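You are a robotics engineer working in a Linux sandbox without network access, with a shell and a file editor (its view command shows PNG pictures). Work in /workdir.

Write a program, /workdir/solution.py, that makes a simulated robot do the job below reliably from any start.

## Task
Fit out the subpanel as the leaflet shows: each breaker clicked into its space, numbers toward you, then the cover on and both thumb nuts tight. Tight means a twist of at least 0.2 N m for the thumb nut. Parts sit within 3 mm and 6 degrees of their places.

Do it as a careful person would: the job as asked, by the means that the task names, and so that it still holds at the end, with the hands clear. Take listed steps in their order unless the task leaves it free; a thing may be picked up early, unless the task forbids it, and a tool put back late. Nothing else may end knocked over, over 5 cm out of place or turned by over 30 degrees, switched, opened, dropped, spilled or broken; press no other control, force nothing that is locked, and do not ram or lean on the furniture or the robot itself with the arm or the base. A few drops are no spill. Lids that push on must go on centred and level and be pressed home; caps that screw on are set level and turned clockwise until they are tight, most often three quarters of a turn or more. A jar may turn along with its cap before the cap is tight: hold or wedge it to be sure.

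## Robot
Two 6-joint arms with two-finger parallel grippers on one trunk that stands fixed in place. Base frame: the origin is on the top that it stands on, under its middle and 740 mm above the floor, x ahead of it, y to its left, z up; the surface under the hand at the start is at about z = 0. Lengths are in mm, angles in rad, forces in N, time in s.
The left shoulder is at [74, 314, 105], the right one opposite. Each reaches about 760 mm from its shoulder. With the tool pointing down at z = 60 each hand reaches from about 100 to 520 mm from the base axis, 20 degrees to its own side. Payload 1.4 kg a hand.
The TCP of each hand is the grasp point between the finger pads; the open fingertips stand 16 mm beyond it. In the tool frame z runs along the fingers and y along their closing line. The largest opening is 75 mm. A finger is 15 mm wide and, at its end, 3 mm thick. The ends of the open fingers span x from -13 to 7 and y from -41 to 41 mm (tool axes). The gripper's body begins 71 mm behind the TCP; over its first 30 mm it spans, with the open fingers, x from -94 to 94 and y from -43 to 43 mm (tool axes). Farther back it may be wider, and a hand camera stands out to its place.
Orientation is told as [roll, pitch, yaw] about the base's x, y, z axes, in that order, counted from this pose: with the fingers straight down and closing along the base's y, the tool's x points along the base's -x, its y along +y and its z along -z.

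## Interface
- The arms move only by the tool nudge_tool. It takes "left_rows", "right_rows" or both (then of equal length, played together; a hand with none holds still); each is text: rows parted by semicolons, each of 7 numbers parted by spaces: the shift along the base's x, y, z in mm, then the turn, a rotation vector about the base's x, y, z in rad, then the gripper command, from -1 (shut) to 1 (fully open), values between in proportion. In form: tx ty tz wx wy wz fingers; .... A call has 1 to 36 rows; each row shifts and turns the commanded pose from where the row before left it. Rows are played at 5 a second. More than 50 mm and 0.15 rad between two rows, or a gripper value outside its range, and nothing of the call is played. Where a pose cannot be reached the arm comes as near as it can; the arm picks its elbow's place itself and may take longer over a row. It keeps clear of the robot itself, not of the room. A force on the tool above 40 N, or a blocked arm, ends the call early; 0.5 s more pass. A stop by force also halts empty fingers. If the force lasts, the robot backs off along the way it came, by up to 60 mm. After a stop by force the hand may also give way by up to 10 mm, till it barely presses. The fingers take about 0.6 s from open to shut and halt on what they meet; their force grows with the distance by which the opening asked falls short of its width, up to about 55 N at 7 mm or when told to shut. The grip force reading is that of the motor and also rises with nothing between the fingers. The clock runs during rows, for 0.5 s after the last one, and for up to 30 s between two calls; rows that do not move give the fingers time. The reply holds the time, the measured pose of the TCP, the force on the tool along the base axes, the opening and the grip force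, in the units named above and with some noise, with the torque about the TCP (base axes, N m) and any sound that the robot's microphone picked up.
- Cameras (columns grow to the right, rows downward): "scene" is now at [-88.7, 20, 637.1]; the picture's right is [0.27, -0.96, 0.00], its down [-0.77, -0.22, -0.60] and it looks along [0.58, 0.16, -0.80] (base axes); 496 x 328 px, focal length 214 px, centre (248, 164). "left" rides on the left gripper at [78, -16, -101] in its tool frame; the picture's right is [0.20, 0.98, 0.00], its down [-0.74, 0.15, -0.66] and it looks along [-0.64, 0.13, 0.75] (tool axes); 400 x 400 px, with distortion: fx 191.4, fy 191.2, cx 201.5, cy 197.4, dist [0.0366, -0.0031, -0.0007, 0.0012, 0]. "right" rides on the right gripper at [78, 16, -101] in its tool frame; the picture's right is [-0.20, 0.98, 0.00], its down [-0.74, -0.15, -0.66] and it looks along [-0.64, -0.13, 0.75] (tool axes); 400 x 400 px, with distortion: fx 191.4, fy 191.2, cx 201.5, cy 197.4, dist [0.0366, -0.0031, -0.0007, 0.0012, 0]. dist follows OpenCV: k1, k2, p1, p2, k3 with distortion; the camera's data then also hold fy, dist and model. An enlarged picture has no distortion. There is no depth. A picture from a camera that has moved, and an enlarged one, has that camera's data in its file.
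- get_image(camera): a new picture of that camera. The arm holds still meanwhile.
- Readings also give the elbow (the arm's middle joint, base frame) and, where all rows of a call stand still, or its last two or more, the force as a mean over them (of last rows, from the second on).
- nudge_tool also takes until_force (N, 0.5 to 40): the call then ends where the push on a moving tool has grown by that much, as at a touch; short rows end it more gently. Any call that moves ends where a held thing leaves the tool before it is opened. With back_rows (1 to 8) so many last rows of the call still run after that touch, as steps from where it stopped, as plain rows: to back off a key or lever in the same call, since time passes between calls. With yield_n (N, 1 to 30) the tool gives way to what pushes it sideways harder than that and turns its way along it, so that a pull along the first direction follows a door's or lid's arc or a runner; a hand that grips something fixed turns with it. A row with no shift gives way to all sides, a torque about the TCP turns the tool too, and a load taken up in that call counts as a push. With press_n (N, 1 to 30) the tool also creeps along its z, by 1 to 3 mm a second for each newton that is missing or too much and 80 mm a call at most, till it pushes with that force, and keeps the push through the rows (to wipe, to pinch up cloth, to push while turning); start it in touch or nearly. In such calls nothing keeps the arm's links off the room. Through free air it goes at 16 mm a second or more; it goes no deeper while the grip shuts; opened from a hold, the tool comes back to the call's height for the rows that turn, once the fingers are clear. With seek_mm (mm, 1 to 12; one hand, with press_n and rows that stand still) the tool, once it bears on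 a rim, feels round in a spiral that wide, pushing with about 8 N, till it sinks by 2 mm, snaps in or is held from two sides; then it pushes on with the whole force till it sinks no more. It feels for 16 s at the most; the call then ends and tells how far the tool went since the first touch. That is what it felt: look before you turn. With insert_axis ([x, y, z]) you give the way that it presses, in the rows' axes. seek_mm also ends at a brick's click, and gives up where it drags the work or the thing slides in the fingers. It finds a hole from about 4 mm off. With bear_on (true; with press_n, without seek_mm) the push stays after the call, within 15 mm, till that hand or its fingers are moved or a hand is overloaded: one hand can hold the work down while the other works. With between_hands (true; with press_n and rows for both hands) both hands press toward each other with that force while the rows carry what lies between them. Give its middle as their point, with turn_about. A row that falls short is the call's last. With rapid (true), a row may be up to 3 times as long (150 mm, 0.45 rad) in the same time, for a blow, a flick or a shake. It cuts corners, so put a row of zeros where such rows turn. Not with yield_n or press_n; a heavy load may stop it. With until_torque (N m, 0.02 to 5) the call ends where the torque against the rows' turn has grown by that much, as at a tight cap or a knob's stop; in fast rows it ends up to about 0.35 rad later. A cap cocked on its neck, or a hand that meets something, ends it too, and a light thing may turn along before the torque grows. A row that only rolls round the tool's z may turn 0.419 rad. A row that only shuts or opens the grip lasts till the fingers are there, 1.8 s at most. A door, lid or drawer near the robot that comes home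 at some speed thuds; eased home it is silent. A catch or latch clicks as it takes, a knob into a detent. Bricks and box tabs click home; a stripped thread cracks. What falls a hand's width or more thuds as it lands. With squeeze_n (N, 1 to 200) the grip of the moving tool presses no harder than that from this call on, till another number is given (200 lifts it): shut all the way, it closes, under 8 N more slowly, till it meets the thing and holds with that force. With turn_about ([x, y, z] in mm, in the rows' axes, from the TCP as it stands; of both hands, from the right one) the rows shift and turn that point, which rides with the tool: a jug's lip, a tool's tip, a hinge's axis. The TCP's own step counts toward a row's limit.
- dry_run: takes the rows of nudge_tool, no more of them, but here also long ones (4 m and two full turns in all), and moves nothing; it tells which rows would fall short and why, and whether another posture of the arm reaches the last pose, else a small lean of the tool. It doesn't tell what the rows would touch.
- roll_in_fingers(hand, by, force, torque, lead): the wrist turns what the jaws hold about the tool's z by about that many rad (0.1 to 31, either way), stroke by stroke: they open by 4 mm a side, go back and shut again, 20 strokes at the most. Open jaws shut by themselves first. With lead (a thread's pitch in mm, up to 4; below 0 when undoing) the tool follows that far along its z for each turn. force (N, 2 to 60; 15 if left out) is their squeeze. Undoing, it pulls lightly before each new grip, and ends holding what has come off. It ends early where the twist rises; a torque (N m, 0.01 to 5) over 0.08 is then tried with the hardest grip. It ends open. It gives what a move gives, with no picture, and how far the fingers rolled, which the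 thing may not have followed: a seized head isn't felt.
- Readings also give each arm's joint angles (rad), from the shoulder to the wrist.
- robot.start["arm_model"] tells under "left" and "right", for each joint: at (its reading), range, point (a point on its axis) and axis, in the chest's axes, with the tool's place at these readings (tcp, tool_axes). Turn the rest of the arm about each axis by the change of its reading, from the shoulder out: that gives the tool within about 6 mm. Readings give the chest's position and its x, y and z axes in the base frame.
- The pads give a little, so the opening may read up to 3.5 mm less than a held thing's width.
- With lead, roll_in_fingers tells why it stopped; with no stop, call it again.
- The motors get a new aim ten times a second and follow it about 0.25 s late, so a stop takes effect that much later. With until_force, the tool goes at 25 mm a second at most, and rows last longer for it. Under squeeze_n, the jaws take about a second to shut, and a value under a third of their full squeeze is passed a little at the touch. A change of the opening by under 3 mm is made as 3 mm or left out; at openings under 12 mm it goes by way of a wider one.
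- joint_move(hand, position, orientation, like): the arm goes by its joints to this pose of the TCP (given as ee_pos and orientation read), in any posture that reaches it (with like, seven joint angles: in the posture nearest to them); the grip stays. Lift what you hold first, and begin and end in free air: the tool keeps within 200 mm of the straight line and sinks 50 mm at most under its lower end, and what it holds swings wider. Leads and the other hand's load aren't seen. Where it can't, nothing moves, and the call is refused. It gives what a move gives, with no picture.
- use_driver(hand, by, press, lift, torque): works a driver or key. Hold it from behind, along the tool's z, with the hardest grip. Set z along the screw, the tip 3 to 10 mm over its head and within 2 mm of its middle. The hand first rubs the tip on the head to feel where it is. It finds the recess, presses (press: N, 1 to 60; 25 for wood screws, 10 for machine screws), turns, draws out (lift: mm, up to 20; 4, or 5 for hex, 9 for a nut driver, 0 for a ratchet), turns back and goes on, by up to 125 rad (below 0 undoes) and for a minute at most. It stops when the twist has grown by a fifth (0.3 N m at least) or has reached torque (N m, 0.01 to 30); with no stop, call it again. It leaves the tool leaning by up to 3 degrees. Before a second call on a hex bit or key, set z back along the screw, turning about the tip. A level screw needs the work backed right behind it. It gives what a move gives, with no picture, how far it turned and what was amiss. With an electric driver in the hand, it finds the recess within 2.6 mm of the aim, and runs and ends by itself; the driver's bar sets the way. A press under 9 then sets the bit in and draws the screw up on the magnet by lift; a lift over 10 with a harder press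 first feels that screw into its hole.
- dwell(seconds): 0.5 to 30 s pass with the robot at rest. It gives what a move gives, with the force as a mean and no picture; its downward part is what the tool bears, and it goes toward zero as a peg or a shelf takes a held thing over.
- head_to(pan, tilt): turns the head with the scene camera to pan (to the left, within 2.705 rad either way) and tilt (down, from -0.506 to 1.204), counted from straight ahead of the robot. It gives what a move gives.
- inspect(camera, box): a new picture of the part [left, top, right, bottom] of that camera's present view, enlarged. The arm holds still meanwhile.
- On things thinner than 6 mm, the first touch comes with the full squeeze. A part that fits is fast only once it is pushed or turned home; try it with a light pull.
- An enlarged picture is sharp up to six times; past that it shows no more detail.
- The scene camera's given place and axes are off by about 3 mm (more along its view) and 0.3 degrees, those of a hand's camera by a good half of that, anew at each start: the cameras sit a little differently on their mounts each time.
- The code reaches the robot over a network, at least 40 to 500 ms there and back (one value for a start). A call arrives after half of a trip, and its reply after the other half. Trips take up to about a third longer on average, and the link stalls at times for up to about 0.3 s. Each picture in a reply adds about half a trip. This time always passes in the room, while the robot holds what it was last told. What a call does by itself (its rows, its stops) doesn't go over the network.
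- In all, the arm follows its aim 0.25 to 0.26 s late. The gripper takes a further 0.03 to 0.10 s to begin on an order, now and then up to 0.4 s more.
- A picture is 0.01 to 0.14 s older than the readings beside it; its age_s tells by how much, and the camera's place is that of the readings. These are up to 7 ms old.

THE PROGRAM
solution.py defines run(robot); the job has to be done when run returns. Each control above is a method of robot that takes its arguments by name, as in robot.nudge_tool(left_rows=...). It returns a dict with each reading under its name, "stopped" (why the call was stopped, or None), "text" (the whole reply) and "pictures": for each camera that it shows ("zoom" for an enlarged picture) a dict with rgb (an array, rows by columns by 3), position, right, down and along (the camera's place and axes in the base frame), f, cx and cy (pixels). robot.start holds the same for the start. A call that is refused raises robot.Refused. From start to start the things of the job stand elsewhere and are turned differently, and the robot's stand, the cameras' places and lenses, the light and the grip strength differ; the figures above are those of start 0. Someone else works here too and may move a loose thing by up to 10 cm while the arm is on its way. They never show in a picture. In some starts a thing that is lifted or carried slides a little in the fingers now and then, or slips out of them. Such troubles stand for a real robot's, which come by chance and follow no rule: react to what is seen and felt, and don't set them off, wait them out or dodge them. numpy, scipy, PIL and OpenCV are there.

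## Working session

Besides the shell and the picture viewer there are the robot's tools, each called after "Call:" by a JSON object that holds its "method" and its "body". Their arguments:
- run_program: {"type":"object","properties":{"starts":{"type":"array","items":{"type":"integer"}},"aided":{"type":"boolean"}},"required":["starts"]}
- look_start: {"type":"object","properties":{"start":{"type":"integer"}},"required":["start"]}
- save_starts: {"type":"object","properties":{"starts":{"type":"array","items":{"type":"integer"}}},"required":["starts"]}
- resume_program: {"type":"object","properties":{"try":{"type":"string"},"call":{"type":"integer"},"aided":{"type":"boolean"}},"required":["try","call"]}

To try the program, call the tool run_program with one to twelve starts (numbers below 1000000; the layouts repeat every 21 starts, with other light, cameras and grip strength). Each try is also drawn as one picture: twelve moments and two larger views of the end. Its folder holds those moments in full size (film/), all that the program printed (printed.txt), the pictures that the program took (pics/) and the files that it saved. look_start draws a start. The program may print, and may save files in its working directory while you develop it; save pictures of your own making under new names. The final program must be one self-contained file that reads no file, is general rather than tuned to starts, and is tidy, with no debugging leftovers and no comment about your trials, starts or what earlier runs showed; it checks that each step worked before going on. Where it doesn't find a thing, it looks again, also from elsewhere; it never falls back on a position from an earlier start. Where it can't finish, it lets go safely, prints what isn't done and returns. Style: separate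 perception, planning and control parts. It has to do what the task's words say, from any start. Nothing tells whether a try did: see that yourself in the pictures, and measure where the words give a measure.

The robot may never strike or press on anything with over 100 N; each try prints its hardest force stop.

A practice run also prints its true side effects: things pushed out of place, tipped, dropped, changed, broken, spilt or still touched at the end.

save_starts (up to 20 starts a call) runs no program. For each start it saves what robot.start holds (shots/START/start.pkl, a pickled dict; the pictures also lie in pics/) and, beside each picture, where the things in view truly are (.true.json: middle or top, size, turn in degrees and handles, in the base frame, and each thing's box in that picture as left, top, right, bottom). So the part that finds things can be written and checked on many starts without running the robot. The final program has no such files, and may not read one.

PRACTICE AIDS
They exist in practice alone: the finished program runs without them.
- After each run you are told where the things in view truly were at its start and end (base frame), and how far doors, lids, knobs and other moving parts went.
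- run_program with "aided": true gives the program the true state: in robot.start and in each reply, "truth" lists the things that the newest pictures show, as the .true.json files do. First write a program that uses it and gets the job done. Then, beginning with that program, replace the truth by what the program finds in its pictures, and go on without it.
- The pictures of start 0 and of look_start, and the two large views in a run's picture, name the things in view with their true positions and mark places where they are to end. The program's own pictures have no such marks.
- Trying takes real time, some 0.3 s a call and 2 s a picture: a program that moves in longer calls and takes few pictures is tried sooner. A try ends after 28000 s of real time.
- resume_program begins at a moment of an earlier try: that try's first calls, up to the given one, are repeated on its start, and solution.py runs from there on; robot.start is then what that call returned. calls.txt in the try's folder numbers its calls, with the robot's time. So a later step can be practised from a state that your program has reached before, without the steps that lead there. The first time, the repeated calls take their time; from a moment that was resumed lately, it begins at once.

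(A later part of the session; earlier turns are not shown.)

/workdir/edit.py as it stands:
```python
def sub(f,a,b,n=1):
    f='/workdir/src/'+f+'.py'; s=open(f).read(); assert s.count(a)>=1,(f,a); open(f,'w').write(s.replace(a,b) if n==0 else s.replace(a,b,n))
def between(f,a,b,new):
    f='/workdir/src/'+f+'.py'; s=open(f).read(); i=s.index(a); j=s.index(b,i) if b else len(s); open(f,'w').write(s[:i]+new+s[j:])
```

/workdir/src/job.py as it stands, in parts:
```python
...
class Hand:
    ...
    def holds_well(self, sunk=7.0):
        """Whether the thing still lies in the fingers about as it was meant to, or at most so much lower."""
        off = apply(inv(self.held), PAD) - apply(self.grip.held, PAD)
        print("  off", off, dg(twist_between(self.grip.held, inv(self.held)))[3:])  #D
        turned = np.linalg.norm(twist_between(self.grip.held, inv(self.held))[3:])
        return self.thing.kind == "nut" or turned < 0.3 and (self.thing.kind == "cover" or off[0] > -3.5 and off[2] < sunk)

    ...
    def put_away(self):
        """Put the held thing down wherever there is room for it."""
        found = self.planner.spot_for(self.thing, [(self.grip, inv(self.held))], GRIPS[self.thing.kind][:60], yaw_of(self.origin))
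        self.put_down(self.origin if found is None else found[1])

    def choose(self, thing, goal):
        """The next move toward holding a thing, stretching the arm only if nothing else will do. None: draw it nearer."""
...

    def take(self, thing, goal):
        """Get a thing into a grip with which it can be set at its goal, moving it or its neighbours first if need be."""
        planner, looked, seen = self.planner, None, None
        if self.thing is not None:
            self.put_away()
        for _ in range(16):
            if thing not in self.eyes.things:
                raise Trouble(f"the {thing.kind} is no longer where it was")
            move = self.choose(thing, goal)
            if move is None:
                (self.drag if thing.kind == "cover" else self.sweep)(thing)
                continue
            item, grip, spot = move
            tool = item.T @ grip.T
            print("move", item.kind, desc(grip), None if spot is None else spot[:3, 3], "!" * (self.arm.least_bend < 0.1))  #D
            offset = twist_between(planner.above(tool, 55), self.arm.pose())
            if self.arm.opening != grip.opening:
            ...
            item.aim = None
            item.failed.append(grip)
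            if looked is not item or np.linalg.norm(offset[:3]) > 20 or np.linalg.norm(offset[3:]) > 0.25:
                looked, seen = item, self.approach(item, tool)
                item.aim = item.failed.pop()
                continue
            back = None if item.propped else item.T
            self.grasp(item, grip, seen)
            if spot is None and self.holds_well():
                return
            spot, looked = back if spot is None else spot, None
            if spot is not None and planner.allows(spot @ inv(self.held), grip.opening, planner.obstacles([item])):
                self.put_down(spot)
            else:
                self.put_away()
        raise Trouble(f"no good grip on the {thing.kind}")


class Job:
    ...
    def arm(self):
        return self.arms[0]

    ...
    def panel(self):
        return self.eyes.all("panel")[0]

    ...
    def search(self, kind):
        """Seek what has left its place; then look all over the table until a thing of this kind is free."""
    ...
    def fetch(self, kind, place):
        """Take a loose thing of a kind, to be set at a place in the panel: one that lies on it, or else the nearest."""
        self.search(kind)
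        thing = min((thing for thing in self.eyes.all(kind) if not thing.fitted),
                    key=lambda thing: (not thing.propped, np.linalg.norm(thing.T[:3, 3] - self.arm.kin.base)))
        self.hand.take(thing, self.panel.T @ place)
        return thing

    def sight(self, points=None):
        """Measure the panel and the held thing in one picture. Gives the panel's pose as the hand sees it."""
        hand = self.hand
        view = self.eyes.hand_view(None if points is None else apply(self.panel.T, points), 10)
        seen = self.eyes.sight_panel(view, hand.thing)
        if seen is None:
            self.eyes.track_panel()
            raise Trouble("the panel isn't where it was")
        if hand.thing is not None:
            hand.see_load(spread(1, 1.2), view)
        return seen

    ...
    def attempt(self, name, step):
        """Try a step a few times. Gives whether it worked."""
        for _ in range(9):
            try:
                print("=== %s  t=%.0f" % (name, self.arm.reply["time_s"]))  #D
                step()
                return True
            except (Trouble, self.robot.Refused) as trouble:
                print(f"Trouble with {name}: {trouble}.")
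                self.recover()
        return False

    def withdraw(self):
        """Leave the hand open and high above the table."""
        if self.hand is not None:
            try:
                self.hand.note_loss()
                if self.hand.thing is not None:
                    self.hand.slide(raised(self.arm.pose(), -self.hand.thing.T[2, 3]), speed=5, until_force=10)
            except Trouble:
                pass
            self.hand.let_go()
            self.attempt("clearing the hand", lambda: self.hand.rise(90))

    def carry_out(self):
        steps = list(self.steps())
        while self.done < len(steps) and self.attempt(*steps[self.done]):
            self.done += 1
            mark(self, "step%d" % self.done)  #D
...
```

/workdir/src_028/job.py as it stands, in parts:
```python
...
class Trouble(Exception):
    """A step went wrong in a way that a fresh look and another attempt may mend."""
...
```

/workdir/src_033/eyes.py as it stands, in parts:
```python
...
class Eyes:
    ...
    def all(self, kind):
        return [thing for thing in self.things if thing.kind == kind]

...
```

View /workdir/runs/036_start67/film.png

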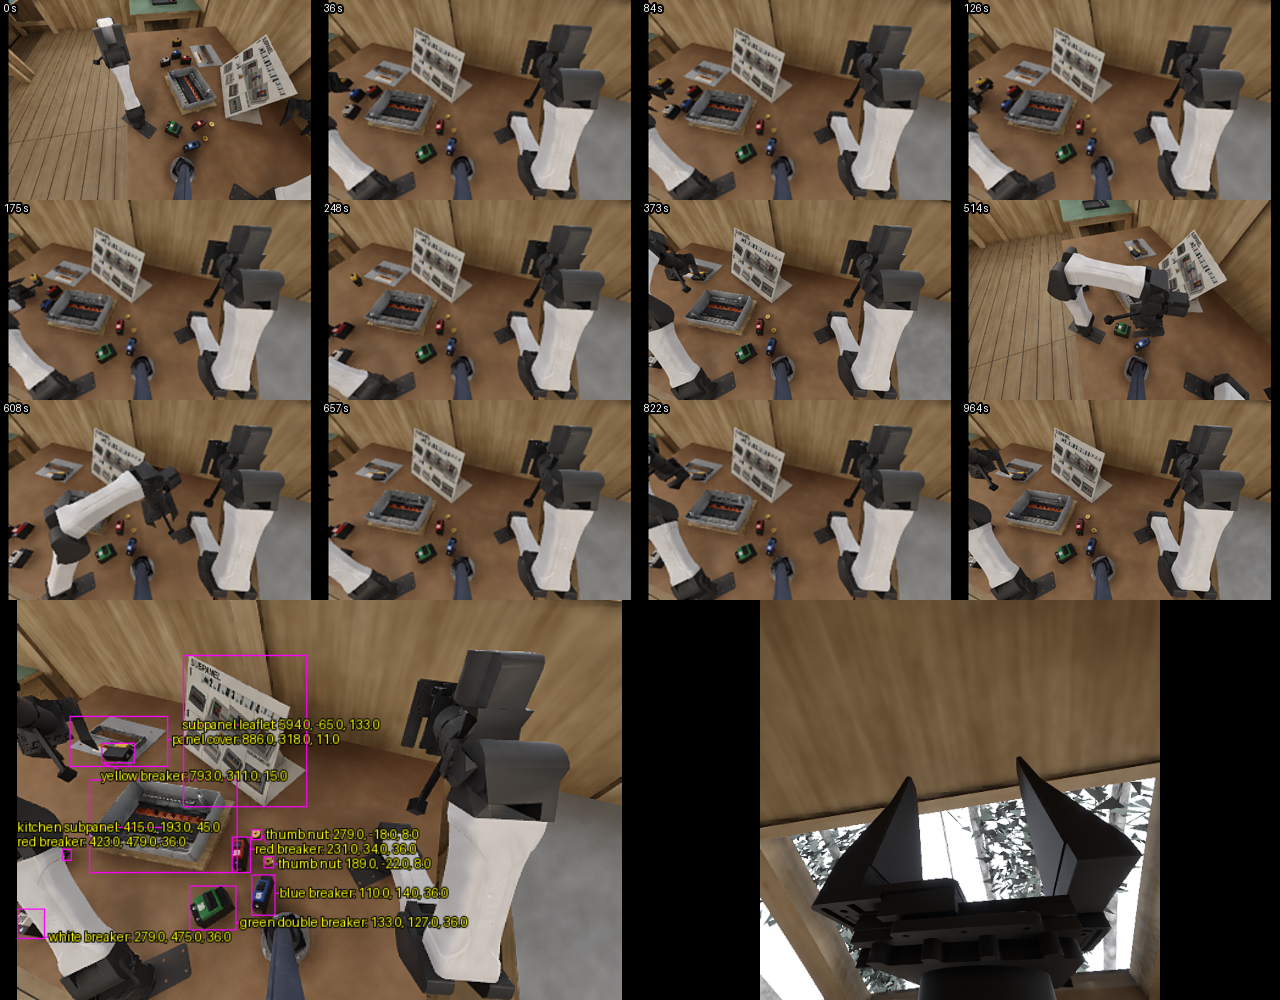

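```bash
cd /workdir; grep -n -i "cover\|gone\|moved" runs/036_start67/log.txt | cut -c1-220 | head -60; cat src/eyes.py
```

```text
6:found cover [817. 260.] -136
79:gone cover 0.26 78
95:TRUE 189 cover last [818.8 261.2   0. ] [([886.0, 318.0, 11.0], -135.0, 0)]
96:fallen cover [886.5 319.3  13.8] [ -2.   0. 100.] 828 0.59 0.56 144 [72, 34, 72, 35, 72, 72, 60]
97:TRUE 198 cover last [886.6 319.4   3.4] [([886.0, 318.0, 11.0], -135.0, 0)]
98:fallen cover [884.1 317.7  13.5] [ -1.  -0. 100.] 900 0.60 0.57 155 [73, 73, 73, 73, 73, 65]
99:look cover 0.63 0.58 783 True [-0.3  1.4  3.6 -0.1  0.7 -0.1]
KINDS = ["panel", "leaflet", "cover", "green", "red", "red", "blue", "blue", "yellow", "white", "nut", "nut"]


class Thing:
    """Something on the table: its pose, how many mm that may be off, whether it sits in the panel,
    whether it has been down, the grip that the hand is set for, and those that have failed on it where it lies."""

    def __init__(self, kind, T, doubt):
        self.kind, self.T, self.doubt = kind, T, doubt
        self.fitted, self.fallen, self.aim, self.failed = False, False, None, []

    @property
    def propped(self):
        """Whether it is anywhere else than flat on the table."""
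        return not np.allclose(self.T, rested(self.kind, self.T), atol=1e-3)

    def seen_at(self, T, doubt):
        if self.kind == "nut" and abs(T[2, 2]) < 0.97:
            T = T @ flat_pose(0, 0, np.arctan2(T[2, 1], T[2, 0]))
        self.T, self.doubt = T if self.propped else rested(self.kind, T), doubt


class Eyes:
    """Keeps the list of the things on the table true to what the cameras see."""

    def __init__(self, robot, arms):
        self.robot, self.arms, self.area = robot, arms, WITHIN_REACH
        self.things, self.gone = [], []

    @property
    def arm(self):
        return self.arms[0]

    def all(self, kind):
        return [thing for thing in self.things if thing.kind == kind]

    def missing(self):
        return [kind for i, kind in enumerate(KINDS) if KINDS[:i].count(kind) >= len(self.all(kind))]

    def scene(self, without=()):
        return [(SOLIDS[thing.kind], thing.T) for thing in self.things if thing not in without]

    def lose(self, thing):
        """Take note that a thing has left its place and has to be sought round it."""
        self.things.remove(thing)
        self.gone.append(thing)

    def robot_solids(self):
        return [(MAST, np.eye(4))] + [part for arm in self.arms for part in arm.solids()]

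    def prepared(self, view):
        view.shades, view.robot = shades(view.blurred(0.7)), self.robot_solids()
        return view

    def survey(self):
        """Look over the table with the head's camera for the things that are missing. Gives the wide views."""
        wide, near = [], []
        for pan in (0.45, -0.45):
            self.robot.head_to(pan=pan, tilt=0.95)
            wide.append(self.prepared(View(self.robot.get_image(camera="scene")["pictures"]["scene"])))
            w, h = (int(v) for v in wide[-1].size)
            for x, y in ((0, 0), (0.46, 0), (0, 0.46), (0.46, 0.46)):
                part = [int(x * w), int(y * h), int((x + 0.54) * w), int((y + 0.54) * h)]
                near.append(self.prepared(View(self.robot.inspect(camera="scene", box=part)["pictures"]["zoom"])))
        self.collect(wide, near, 9.0)
        return wide

    def collect(self, wide, near, doubt):
        for kind in self.missing():
            if any(thing.kind == kind for thing in self.gone):
                continue
            if kind == "leaflet":
                T = find_leaflet(wide, self.all("panel")[0].T, self.scene()) if self.all("panel") else None
            else:
                T = find(wide if kind in LARGE else near, kind, self.scene(), self.area)
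            if T is not None:
                self.things.append(Thing(kind, T, doubt))
                print("found", kind, T[:2, 3].round(), round(np.degrees(yaw_of(T))))  #D

    def pick_out(self, views, kind, last):
        """The likeliest pose of a thing that may lie at any tilt near the pose last, and how far it is to be trusted."""
        keep(self, views, kind, last)  #D
        return FallenSearch(views, kind, self.scene(), [(HULLS[thing.kind], thing.T) for thing in self.things]).best(last)

    def add_fallen(self, kind, T):
        thing = Thing(kind, settled(kind, T), 4.0)
        thing.fallen = True
        self.things.append(thing)
        return thing

    def hand_view(self, points=None, margin=0.0):
        """A picture from the working hand, enlarged round these points if any are given."""
        arm = self.arm
        if points is None:
            return self.prepared(arm.view())
        local = apply(inv(arm.pose() @ arm.camera), points)
        uv, size = arm.lens.pixels(local), arm.lens.size
        low, high = np.clip(uv.min(0), 0, size), np.clip(uv.max(0), 0, size)
        side = np.clip((high - low).max() + 2 * margin * arm.lens.f[0] / max(local[:, 2].min(), 60), 80, size.min())
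        corner = np.clip((low + high - side) / 2, 0, size - side)
        return self.prepared(arm.view(np.r_[corner, corner + side]) if side < 0.85 * size.min() else arm.view())

    def view_of(self, thing):
        return self.hand_view(apply(thing.T, CORNERS[thing.kind]), 8 + 2 * thing.doubt)

    def fit(self, view, thing, cov, held=None):
        """A resting thing's pose in a view of the hand, in which all the table may seem a little shifted."""
        riders = [other for other in self.things if other.fitted and thing.kind == "panel"]
        solids = SOLIDS[thing.kind] + [s.moved(inv(thing.T) @ rider.T) for rider in riders for s in SOLIDS[rider.kind]]
        rest = self.scene([thing, held] + riders) + [(TABLE, np.eye(4))]
        in_hand = [] if held is None else [(SOLIDS[held.kind], held.T)]
        cov = cov + carried(self.arm.doubt(), inv(self.arm.pose()) @ thing.T)
        return locate([view], solids, thing.T, cov,
                      lambda T: [(parts, T @ inv(thing.T) @ S) for parts, S in rest] + in_hand)

    def confirm(self, view, thing, doubt=None):
        """The fit of a loose thing near where it was last seen, and whether it is to be believed."""
        doubt = doubt or thing.doubt
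        if thing.propped:
            cov = tumbling(thing.kind, 2.5, 1.5 if thing.kind == "cover" else 4)
        else:
            cov = resting(doubt, min(0.6 * doubt, 12), rest_of(thing.kind, thing.T))
        fit = self.fit(view, thing, cov)
        return fit, (fit.count > 12 and fit.support > 0.45 and fit.weakest > 0.3
                     and likeness(view, thing.kind, fit.T, self.scene([thing])) > 0.25)

    def tilt_of_nut(self, view, nut):
        """The pose of a nut that may have landed any way up."""
        others = self.scene([nut]) + [(TABLE, np.eye(4))]
        fits = [locate([view], SOLIDS["nut"], T, tumbling("nut", 2.5, 5), lambda _: others, 2) for T in [nut.T, *lookalikes("nut", nut.T)]]
        print("tilt", " ".join("%.2f/%d/%.1f" % (f.support, f.count, f.T[2, 2]) for f in fits))  #D
        return max(fits, key=lambda fit: fit.count * (fit.support - 0.55)).T

    def look_at(self, thing):
        """Look at a loose thing and what lies round it. Gives its pose as the hand sees it, or None if it has gone."""
        view = self.view_of(thing)
        if thing.kind == "nut" and thing.fallen:
            thing.T = settled("nut", self.tilt_of_nut(view, thing))
        fit, there = self.confirm(view, thing)
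        for doubt in (20, 45) if thing.kind == "cover" else ():
            fit, there = (fit, there) if there else self.confirm(view, thing, doubt)
        print("look", thing.kind, round(fit.support, 2), round(fit.weakest, 2), fit.count, there, dg(twist_between(thing.T, fit.T)))  #D
        if not there:
            self.lose(thing)
            return None
        if thing.kind != "nut":
            T, others = lookalikes(thing.kind, fit.T)[0], self.scene([thing]) + [(TABLE, fit.T @ inv(thing.T))]
            turned = settle([view], SOLIDS[thing.kind], T, T, spread(1, 1), lambda _: others, 4.0)
            fit = turned if turned.support > fit.support + 0.04 else fit
            print("   turned", round(turned.support, 2))  #D
        thing.seen_at(fit.T, 3.0)
        self.look_round(self.hand_view(), thing)
        return fit.T if thing.kind != "nut" or upright(fit.T) else pose(thing.T[:3, :3], fit.T[:3, 3])

    def look_round(self, view, known=None):
        """Bring the loose things in the hand's view up to date, and seek the missing ones in it."""
        left = []
        for thing in list(self.things):
            near = np.linalg.norm(thing.T[:3, 3] - self.arm.pose()[:3, 3]) < 260
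            if near and thing is not known and thing.kind in GRIPS and not thing.fitted and not thing.propped:
                fit, there = self.confirm(view, thing)
                if there and fit.count > 25:
                    thing.seen_at(fit.T, min(thing.doubt, 5.0))
                elif fit.count > 50 and fit.support < 0.3:
                    print("gone", thing.kind, round(fit.support, 2), fit.count)  #D
                    self.things.remove(thing)
                    left.append(thing)
        self.collect([view], [view], 6.0)
        self.gone += [thing for thing in left if thing.kind in self.missing()]

    def sight_panel(self, view, held=None):
        """The panel's pose as the hand sees it, or None. It is the mark from which the arm learns its own errors."""
        panel, arm = self.all("panel")[0], self.arm
        fit = self.fit(view, panel, resting(0.3, 0.1), held)
        print("panel", round(fit.support, 2), round(fit.weakest, 2), fit.count, dg(twist_between(panel.T, fit.T)))  #D
        if fit.support < 0.4 or fit.weakest < 0.33 or fit.count < 60:
            return None
        seen = inv(arm.pose()) @ fit.T
        arm.learn(panel.T @ inv(seen), carried(fit.cov, inv(seen)))
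        view.T, view.robot = arm.pose() @ arm.camera, self.robot_solids()
        return arm.pose() @ seen

    def track_panel(self):
        """Look with the head whether the panel has been moved, and if so take note of it."""
        panel = self.all("panel")[0]
        self.robot.head_to(pan=float(np.arctan2(panel.T[1, 3], panel.T[0, 3] + 90)), tilt=0.95)
        view = self.prepared(View(self.robot.get_image(camera="scene")["pictures"]["scene"]))
        fit = max((self.fit(view, panel, resting(shift, shift / 4)) for shift in (2, 25, 50)), key=lambda fit: fit.support)
        print("track panel", round(fit.support, 2), fit.count, dg(twist_between(panel.T, fit.T)))  #D
        if fit.support > 0.5 and np.abs(twist_between(panel.T, fit.T) * [1, 1, 0, 0, 0, 150]).max() > 8:
            move = level(fit.T) @ inv(panel.T)
            for thing in self.things:
                thing.T = move @ thing.T if thing is panel or thing.fitted else thing.T

    def sight_stud(self, view, foot, held):
        """Where a stud stands that was expected at the pose foot (on the table beneath it)."""
        others = self.scene(self.all("panel") + [held]) + [(SOLIDS[held.kind], held.T)]
        fit = locate([view], stud_solids(), foot, spread([1, 1, 0.1], 0.01), lambda _: others)
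        print("stud", round(fit.support, 2), fit.count, dg(twist_between(foot, fit.T)))  #D
        return fit.T if fit.support > 0.5 and fit.count > 15 else foot

    def look_at_nut(self, nut, T):
        """The pose of a nut on its stud, expected at T, or None if it isn't there."""
        nut.T, nut.doubt = T, 3.0
        view = self.view_of(nut)
        fit = self.fit(view, nut, spread([1.5, 1.5, 2], 0.1))
        print("nut", round(fit.support, 2), fit.count, dg(twist_between(T, fit.T)))  #D
        return fit.T if fit.support > 0.45 and fit.count > 20 else None

    def in_hand(self, view, thing, held, cov):
        """The pose of a held thing in the tool's frame, or None if it isn't seen there."""
        tool = self.arm.pose()
        others = self.scene([thing]) + [(TABLE, np.eye(4))]
        fit = locate([view], SOLIDS[thing.kind], tool @ held, cov, lambda _: others)
        print("in hand", round(fit.support, 2), round(fit.weakest, 2), fit.count, dg(twist_between(tool @ held, fit.T)))  #D
        return inv(tool) @ fit.T if fit.support > 0.35 and fit.count > 20 else None
```

```bash
cd /workdir; cat src/find.py; cat src/dbg.py src/harness.py; cat drop.py
```

```text
from itertools import islice
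PALETTE = {"wood": (0.433, 0.328, 0.018, 75), "floor": (0.415, 0.345, 0.015, 110), "black": (0.35, 0.328, 0.035, 24),
           "steel": (0.338, 0.332, 0.018, 130), "paper": (0.355, 0.337, 0.016, 160), "red": (0.61, 0.21, 0.07, 65),
           "green": (0.25, 0.46, 0.055, 60), "blue": (0.21, 0.295, 0.06, 70), "yellow": (0.475, 0.372, 0.035, 110),
           "brass": (0.42, 0.362, 0.02, 175), "copper": (0.52, 0.28, 0.04, 75)}
CLUES = {"panel": (("steel", "black", "copper"), 45, 50),
         "cover": (("steel", "paper"), 3, 45), "nut": (("yellow", "brass"), 13, 7), "white": (("steel", "paper"), 56, 10),
         **{colour: ((colour,), 56, 10) for colour in ("red", "green", "blue")}, "yellow": (("yellow", "brass"), 56, 10)}
GROUPS = [("black",), ("steel", "paper"), ("red", "copper"), ("green",), ("blue",), ("yellow", "brass"), ("wood", "floor")]
LARGE = ("panel", "cover")
CELL = 4.0
GRID = np.stack(np.meshgrid(np.arange(-200, 1050, CELL), np.arange(-950, 950, CELL), indexing="ij"), -1)
WITHIN_REACH = np.hypot(np.maximum(GRID[..., 0] - 60, -4 * (GRID[..., 0] - 60)), np.abs(GRID[..., 1]) - 300) < 880


def shades(rgb):
    """For each pixel, the chance that it is of each colour of the palette (red and green share, spread, brightness)."""
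    rgb = np.asarray(rgb, np.float32) + 8
    total = rgb.sum(-1)
    red, green, light = rgb[..., 0] / total, rgb[..., 1] / total, np.log(total / 3)
    chances = {name: np.exp(-0.5 * (((red - r) ** 2 + 3 * (green - g) ** 2) / width ** 2
                                    + ((light - np.log(level + 8)) / 0.45) ** 2)) / width + 1e-12
               for name, (r, g, width, level) in PALETTE.items()}
    whole = sum(chances.values())
    return {name: (chance / whole).astype(np.float32) for name, chance in chances.items()}


def grouped(chances):
    """The chances of the palette's colours, summed over those that are hard to tell apart."""
    return np.stack([sum(chances[name] for name in group) for group in GROUPS], -1)


def silhouettes(view, scene):
    """A mask of the pixels that the solids of a scene cover."""
    mask = np.zeros(view.rgb.shape[:2], np.uint8)
    for solids, T in scene:
        for solid in solids:
            local = apply(inv(view.T) @ T, solid.vertices)
            if local[:, 2].max() > 5:
                corners = view.pixels(np.maximum(local, [-np.inf, -np.inf, 5])).clip(-5000, 5000)
                cv2.fillConvexPoly(mask, cv2.convexHull(corners.round().astype(np.int32)), 1)
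    return cv2.dilate(mask, np.ones((3, 3), np.uint8)).astype(np.float32)


def from_above(view, image, z):
    """A picture's values on the level plane at height z, as a map over the grid."""
    local = apply(inv(view.T), np.dstack([GRID, np.full(GRID.shape[:2], z)]))
    uv = np.where(local[..., 2:] > 0.35 * np.linalg.norm(local, axis=2, keepdims=True), view.pixels(local), -99)
    return cv2.remap(image, *uv.astype(np.float32).transpose(2, 0, 1), cv2.INTER_LINEAR)


def candidates(views, kind, scene, area):
    """Places (x, y) where the colours suggest a thing of this kind, the likeliest first, each with its best view."""
    names, z, size = CLUES[kind]
    maps = []
    for view in views:
        free = 1 - silhouettes(view, scene + view.robot) * (1.0 if kind in LARGE else 0.6)
        clue = cv2.GaussianBlur(from_above(view, sum(view.shades[n] for n in names) * free, z), (0, 0), size / CELL)
        if kind not in LARGE:
            beside = ("wood", "floor") if kind == "nut" else ("black",)
            near = cv2.GaussianBlur(from_above(view, sum(view.shades[n] for n in beside), z - 12), (0, 0), 22 / CELL)
            clue *= np.minimum(near / (0.6 if kind == "nut" else 0.2), 1)
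        maps.append(clue)
    evidence = np.max(maps, 0) * area
    peaks = np.argwhere((evidence == cv2.dilate(evidence, np.ones((9, 9), np.uint8))) & (evidence > 0.05))
    for i, j in sorted(peaks, key=lambda p: -evidence[tuple(p)]):
        point = np.r_[GRID[i, j], z]
        seeing = [v for v, m in zip(views, maps) if m[i, j] > 0.6 * evidence[i, j]]
        view = min(seeing, key=lambda v: np.abs(v.project(point) / v.size - 0.5).max())
        offset = point - view.T[:3, 3]
        if cast(view.T[:3, 3], unit(offset)[None], scene + view.robot)[0][0] > np.linalg.norm(offset) + 10:
            yield point[:2], view


def likeness(view, kind, T, others):
    """How well the colours within a thing's outline agree with its own, from 0 to 1."""
    corners = view.project(apply(T, CORNERS[kind]))
    low, high = np.maximum(corners.min(0), 0), np.minimum(corners.max(0), view.size - 1)
    uv = np.stack(np.meshgrid(*np.linspace(low, high, 40).T), -1).reshape(-1, 2)
    rays = unit(view.rays(uv))
    depth, colour = cast(view.T[:3, 3], rays, [(SOLIDS[kind], T)])
    shown = (depth < cast(view.T[:3, 3], rays, others + view.robot)[0]) & np.isfinite(colour[:, 0]) & (low < high).all()
    if shown.sum() < 20:
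        return 0.0
    seen, due = grouped(shades(sample(view.blurred(0.7), uv[None, shown])[0])), grouped(shades(colour[shown] * 0.8)) > 0.5
    seen[:, 1:] += seen[:, :1] * (kind in LARGE)
    return float(min((seen[due[:, k], k].mean() for k in range(len(GROUPS) - 1) if due[:, k].mean() > 0.12), default=0.0))


def resting(shift, turn, rest=np.eye(4)):
    """The covariance of a thing that rests on the table, known to so many mm and degrees."""
    return carried(spread([shift, shift, 0.8], [0.3, 0.3, turn]), rest)


def examine(view, kind, xy, others, tries=3):
    """The best fit, at any turn, of a thing that stands near a place."""
    random, size = np.random.default_rng(0), CLUES[kind][2]
    turns = [0.0] if kind == "nut" else np.radians(np.arange(0, 360, 30))
    finds = []
    for turn in turns:
        T = flat_pose(*xy, turn)
        outline = Outline(view, SOLIDS[kind], T, others + view.robot, border=-10)
        if len(outline) > 7:
            steps = random.uniform(-1, 1, (3000 if kind in LARGE else 400, 3)) * [1.8 * size, 1.8 * size, 0.3]
            poses = np.tile(np.eye(4), (len(steps), 1, 1))
            poses[:, :3, :3], poses[:, :2, 3] = rot((turn + steps[:, 2:]) * UP), xy + steps[:, :2]
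            score = outline.scores(poses, T, 2.5 if kind in LARGE else 1.5, most=90)
            finds.append((score.max(), poses[score.argmax()]))

    def fitted(T, reach):
        return settle([view], SOLIDS[kind], T, T, resting(size, 15), lambda _: others, reach)

    fits = [fitted(T, 5.0) for _, T in sorted(finds, key=lambda find: -find[0])[:tries]]
    if fits and kind != "nut":
        fits.append(fitted(max(fits, key=lambda fit: fit.support).T @ flat_pose(0, 0, np.pi), 4.0))
    return max(fits, key=lambda fit: fit.support, default=None)


def overlaps(T, scene):
    """Whether the place T on the table is taken by something in the scene."""
    points = [(*T[:2, 3], z) for z in (1.5, 8)]
    return any((np.c_[apply(inv(S), points), [1, 1]] @ solid.planes.T < 0).all(1).any() for solids, S in scene for solid in solids)


def find(views, kind, scene, area):
    """The pose of a thing of this kind that stands within an area of the grid and isn't in the scene yet, or None."""
    best, merit = None, 0.0
    for xy, view in islice(candidates(views, kind, scene, area), 8):
        others = scene + [(TABLE, np.eye(4))]
        fit = examine(view, kind, xy, others)
        if fit is not None and fit.count > (60 if kind in LARGE else 9) and not overlaps(fit.T, scene):
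            alike = likeness(view, kind, fit.T, others)
            LOG.append((kind, xy, fit.T[:3, 3], fit.T[2, :3], round(fit.support, 2), fit.count, round(alike, 2)))  #D
            if fit.support > 0.5 and alike > 0.3 and fit.support + alike / 2 > merit:
                best, merit = level(fit.T), fit.support + alike / 2
        if merit > 0.95:
            break
    return best


def find_leaflet(views, panel, scene):
    """The pose, behind the panel, in which the leaflet's sheet best covers what looks like paper, or None."""
    u, v = np.meshgrid(np.linspace(-1.25, 1.25, 11), np.linspace(-0.25, 1.25, 10))
    points = np.stack([211 * u, 149 * v - 95, 265 * v], -1).reshape(-1, 3)
    inside = ((np.abs(u) < 0.9) & (np.abs(v - 0.5) < 0.45)).ravel()
    outside = ((np.abs(u) > 1.1) | (np.abs(v - 0.5) > 0.55)).ravel()
    maps = [cv2.GaussianBlur((2 * (view.shades["paper"] + view.shades["steel"]) + view.shades["black"] - 0.8)
                             * (1 - silhouettes(view, scene + view.robot)), (0, 0), 1.5) for view in views]

    def scores(places):
        at = apply(panel, points @ rot(places[:, 2:] * UP).transpose(0, 2, 1) + places[:, None] * [1, 1, 0])
        seen = sum(cv2.remap(image, *view.project(at).astype(np.float32).transpose(2, 0, 1), cv2.INTER_LINEAR)
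                   for view, image in zip(views, maps))
        return seen[:, inside].mean(1) - 0.4 * seen[:, outside].mean(1)

    random, fits = np.random.default_rng(0), []
    others = scene + [(TABLE, np.eye(4))]
    for turn in (-0.5, 0.0, 0.5):
        low, high = np.array([-400, 180, turn - 0.3]), np.array([400, 550, turn + 0.3])
        places = random.uniform(low, high, (5000, 3))
        for step in (30, 15, 7):
            places = np.repeat(places[np.argsort(-scores(places))[:40]], 40, 0)
            places = np.clip(places + random.normal(size=places.shape) * [step, step, step / 200], low, high)
        T = panel @ flat_pose(*places[scores(places).argmax()])
        facing = sorted(views, key=lambda view: -unit(T[:3, 3] - view.T[:3, 3]) @ view.T[:3, 2])
        if scores(places).max() > 0.15 * len(views):
            fits.append(locate(facing, SOLIDS["leaflet"], T, resting(12, 3), lambda _: others, 2))
            print("leaflet", T[:2, 3], round(np.degrees(yaw_of(T))), round(scores(places).max(), 2), round(fits[-1].support, 2), fits[-1].count)  #D
    return level(max(fits, key=lambda fit: fit.support).T) if fits else None


def table_outline(views, anchors):
    """The convex area of the table: what has its colour and adjoins the points that are known to lie on it."""
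    cells = ((np.array(anchors) - GRID[0, 0]) / CELL).astype(np.int32)[:, ::-1]
    known = cv2.fillConvexPoly(np.zeros(GRID.shape[:2], np.uint8), cv2.convexHull(cells), 1) > 0
    alike = np.zeros(known.shape, np.uint8)
    for view in views:
        rgb = from_above(view, view.blurred(1.3), 0) + 1
        hue = (rgb[..., 1] - rgb[..., 2]) / np.maximum(rgb[..., 0] - rgb[..., 2], 1)
        wooden = from_above(view, view.shades["wood"] + view.shades["floor"], 0) > 0.8
        if (wooden & known).sum() > 500:
            alike |= wooden & (hue < np.median(hue[wooden & known]) + 0.05)
    alike = cv2.morphologyEx(alike, cv2.MORPH_OPEN, np.ones((13, 13), np.uint8))
    labels = cv2.connectedComponents(alike)[1]
    near = cv2.distanceTransform((~known).astype(np.uint8), cv2.DIST_L2, 3) * CELL < 220
    return ConvexHull(GRID[known | near & np.isin(labels, labels[known & (labels > 0)])]).equations
np.set_printoptions(precision=1,suppress=True,linewidth=160)
def dg(t): return np.r_[t[:3],np.degrees(t[3:])]
def odd(reply):
    return {k:v for k,v in reply.items() if not k.startswith(('left_','right_','chest','head','left j','right j')) and k not in('text','pictures','truth','time_s','arm_model','age_s','camera','stops so far') and not k.startswith("stopped in") and v != "" and v is not None}
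def desc(g):
    z=g.T[:3,2]; y=g.held[:3,1]; sk=np.linalg.norm(rotvec(g.T[:3,:3]@g.held[:3,:3].T))
    return ('A' if abs(y[1])>.7 else 'C' if abs(y[2])>.7 else 'B')+f'{np.arccos(np.clip(-z[2],-1,1))*np.sign(-g.T[2,0]):.1f}'+(f's{sk:.1f}' if sk>.01 else '')
LOG = []
import builtins, pickle, zlib
TRUTH, JOB, ZOOMS, FILE = [], [], [], []
def print(*a, **k):
    if not JOB: return builtins.print(*a, **k)
    if not FILE: FILE.append(open("log.txt", "w", buffering=1))
    builtins.print(*a, **k, file=FILE[0])
    if str(a[0]).startswith(("Done", "Not done", "Traceback")): builtins.print(str(a[0])[-300:])
def pack(v): return dict(rgb=v.rgb, T=v.T, f=v.f, centre=v.centre, dist=v.dist, robot=[([(s.vertices, s.colour) for s in ss], T) for ss, T in v.robot])
def keep_zoom(eyes, point):
    if TRUTH: ZOOMS.append(eyes.hand_view(point * [1, 1, 0] + np.array([[0, 0, 0], [0, 0, 90]]), 70))
def keep(eyes, views, kind, last):
    if not JOB: return
    n = eyes.robot.n
    true = {tuple(t["centre"]): t for m, t in TRUTH if m > n - 8 and kind in t["name"]}
    print("TRUE", n, kind, "last", last[:3, 3], [(t["centre"], t["yaw"], t["tilt"]) for t in true.values()])
    mark(JOB[0], "seek")
    open(f"seek_{n}_{kind}.pkl", "wb").write(zlib.compress(pickle.dumps(dict(views=[pack(v) for v in views], zooms=[pack(v) for v in ZOOMS], kind=kind, last=last, true=list(true.values()), things=[(t.kind, t.T) for t in eyes.things]))))
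    ZOOMS.clear()


# ---- development harness ----
import pickle, base64, zlib, traceback
RESUME = None
EXPERIMENT = None
class Counted:
    def __init__(self, robot, start, n):
        self._r, self.start, self.n, self.Refused = robot, start, n, robot.Refused
    def __getattr__(self, name):
        f = getattr(self._r, name)
        def call(**kw):
            reply = f(**kw)
            self.n += 1
            self.t = reply.get("time_s")
            for t in reply.get("truth") or []: TRUTH.append((self.n, t))
            return reply
        return call
ARM_KEYS = "errors errors_cov q command opening drag load snaps pops least_gap".split()
def mark(job, name):
    r = job.eyes.robot
    if not isinstance(r, Counted): return
    h = job.hand
    st = dict(n=r.n, start={k: v for k, v in r.start.items() if k != 'pictures'}, done=job.done, side=job.arm.side, table=job.planner.table,
              things=[dict(t.__dict__, failed=[], aim=None) for t in job.eyes.things],
              gone=[dict(t.__dict__, failed=[], aim=None) for t in job.eyes.gone],
              arms={a.side: {k: getattr(a, k) for k in ARM_KEYS} for a in job.arms},
              hand=None if h.thing is None else (job.eyes.things.index(h.thing), dict(h.grip.__dict__), h.held, h.origin))
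    st['start']['pictures'] = {k: dict(v, rgb=np.zeros(v['rgb'].shape, np.uint8)) for k, v in r.start['pictures'].items()}
    open(f"state_{name}_{r.n}.pkl", "wb").write(zlib.compress(pickle.dumps(st)))
def restore(robot, st):
    job = Job(Counted(robot, st['start'], st['n']))
    job.arms.sort(key=lambda a: a.side != st['side'])
    for d in st['things']:
        t = Thing(d['kind'], d['T'], d['doubt']); t.__dict__.update(d); job.eyes.things.append(t)
    for d in st.get('gone', []):
        t = Thing(d['kind'], d['T'], d['doubt']); job.eyes.gone.append(t)
    for a in job.arms:
        a.__dict__.update(st['arms'][a.side]); a.read(robot.start)
    job.planner = Planner(*job.arms, job.eyes.things); job.planner.table = st['table']
    job.hand = Hand(job.arm, job.eyes, job.planner); job.done = st['done']
    if st['hand']:
        i, g, held, *o = st['hand']; h = job.hand
        h.thing, h.held = job.eyes.things[i], held; h.origin = o[0] if o else h.thing.T
        h.grip = Grip(0, 0, 0, 0); h.grip.__dict__.update(g if isinstance(g, dict) else GRIPS[h.thing.kind][0].__dict__)
    job.eyes.area = WITHIN_REACH & (job.planner.on_table(GRID) > -30)
    return job
def run(robot):
    job = Job(Counted(robot, robot.start, 0)) if RESUME is None else restore(robot, pickle.loads(zlib.decompress(base64.b64decode(RESUME))))
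    JOB.append(job)
    try:
        job.carry_out() if EXPERIMENT is None else EXPERIMENT(job)
    except Exception:
        print(traceback.format_exc())
RNG = np.random.default_rng(int(__import__('time').time() * 1000) % 2**31)
DROPS = {}
RATE = {"nut": 1 / 300, "cover": 1 / 300}
plain_send = Arm.send
def dropping_send(self, commands, **options):
    job = JOB[0]
    if self.least_gap > 0 and DROPS.get(job.done, 0) < (2 if job.done > 6 else 1):
        at = self.kin.forward(np.array([self.command] + list(commands)))[:, :3, 3]
        hit = np.flatnonzero(RNG.uniform(size=len(commands)) < np.linalg.norm(np.diff(at, axis=0), axis=1) * RATE.get(job.hand.thing.kind, 1 / 900))
        if len(hit):
            k = hit[0]
            DROPS[job.done] = DROPS.get(job.done, 0) + 1
            least, self.least_gap = self.least_gap, -1
            if k: plain_send(self, commands[:k])
            self.opening = min(self.gap + 12, 75); plain_send(self, (list(commands[k:]) + list(commands[-1:]))[:2])
            print("DROP", job.hand.thing.kind, (self.pose() @ job.hand.held)[:3, 3])
            T = self.pose()
            path = self.line(raised(T, 25))
            if path: self.follow(path)
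            self.opening, self.least_gap = 0, least
            plain_send(self, [self.command] * 6)
            self.gap = 0; raise Trouble("it slipped out of the fingers")
    return plain_send(self, commands, **options)
Arm.send = dropping_send
def no_tighten(self, nut, seat): self.rise(45)
Hand.tighten = no_tighten
```

```bash
cd /workdir
python3 - <<'E'
from edit import *
between('job', '    def take(self, thing, goal):', '            move = self.choose(thing, goal)', '''    def take(self, thing, goal):
        """Get a thing into a grip with which it can be set at its goal, moving it or its neighbours first if need be.
        Gives whether that is done; it breaks off when something has left its place."""
        planner, looked, seen = self.planner, None, None
        for _ in range(16):
            if thing not in self.eyes.things or self.eyes.gone:
                break
''')
sub('job', '''            if spot is None and self.holds_well():
                return
''', '''            if spot is None and self.holds_well():
                return True
''')
sub('job', '''        raise Trouble(f"no good grip on the {thing.kind}")
''', '''        return False
''')
between('job', '''        self.search(kind)
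        thing = min(''', '    def sight(self, points=None):', '''        if self.hand.thing is not None:
            self.hand.put_away()
        for _ in range(3):
            self.search(kind)
            thing = min((thing for thing in self.eyes.all(kind) if not thing.fitted),
                        key=lambda thing: (not thing.propped, np.linalg.norm(thing.T[:3, 3] - self.arm.kin.base)))
            if self.hand.take(thing, self.panel.T @ place):
                return thing
        raise Trouble(f"no good grip on the {kind}")

''')
E
cat edit.py; grep -n "def take" -A14 src/job.py; grep -n "def fetch" -A16 src/job.py
```

```text
def sub(f,a,b,n=1):
    f='/workdir/src/'+f+'.py'; s=open(f).read(); assert s.count(a)>=1,(f,a); open(f,'w').write(s.replace(a,b) if n==0 else s.replace(a,b,n))
def between(f,a,b,new):
    f='/workdir/src/'+f+'.py'; s=open(f).read(); i=s.index(a); j=s.index(b,i) if b else len(s); open(f,'w').write(s[:i]+new+s[j:])
301:    def take(self, thing, goal):
302-        """Get a thing into a grip with which it can be set at its goal, moving it or its neighbours first if need be.
303-        Gives whether that is done; it breaks off when something has left its place."""
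304-        planner, looked, seen = self.planner, None, None
305-        for _ in range(16):
306-            if thing not in self.eyes.things or self.eyes.gone:
307-                break
308-            move = self.choose(thing, goal)
309-            if move is None:
310-                (self.drag if thing.kind == "cover" else self.sweep)(thing)
311-                continue
312-            item, grip, spot = move
313-            tool = item.T @ grip.T
314-            print("move", item.kind, desc(grip), None if spot is None else spot[:3, 3], "!" * (self.arm.least_bend < 0.1))  #D
315-            offset = twist_between(planner.above(tool, 55), self.arm.pose())
427:    def fetch(self, kind, place):
428-        """Take a loose thing of a kind, to be set at a place in the panel: one that lies on it, or else the nearest."""
429-        if self.hand.thing is not None:
430-            self.hand.put_away()
431-        for _ in range(3):
432-            self.search(kind)
433-            thing = min((thing for thing in self.eyes.all(kind) if not thing.fitted),
434-                        key=lambda thing: (not thing.propped, np.linalg.norm(thing.T[:3, 3] - self.arm.kin.base)))
435-            if self.hand.take(thing, self.panel.T @ place):
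436-                return thing
437-        raise Trouble(f"no good grip on the {kind}")
438-
439-    def sight(self, points=None):
440-        """Measure the panel and the held thing in one picture. Gives the panel's pose as the hand sees it."""
441-        hand = self.hand
442-        view = self.eyes.hand_view(None if points is None else apply(self.panel.T, points), 10)
443-        seen = self.eyes.sight_panel(view, hand.thing)
```

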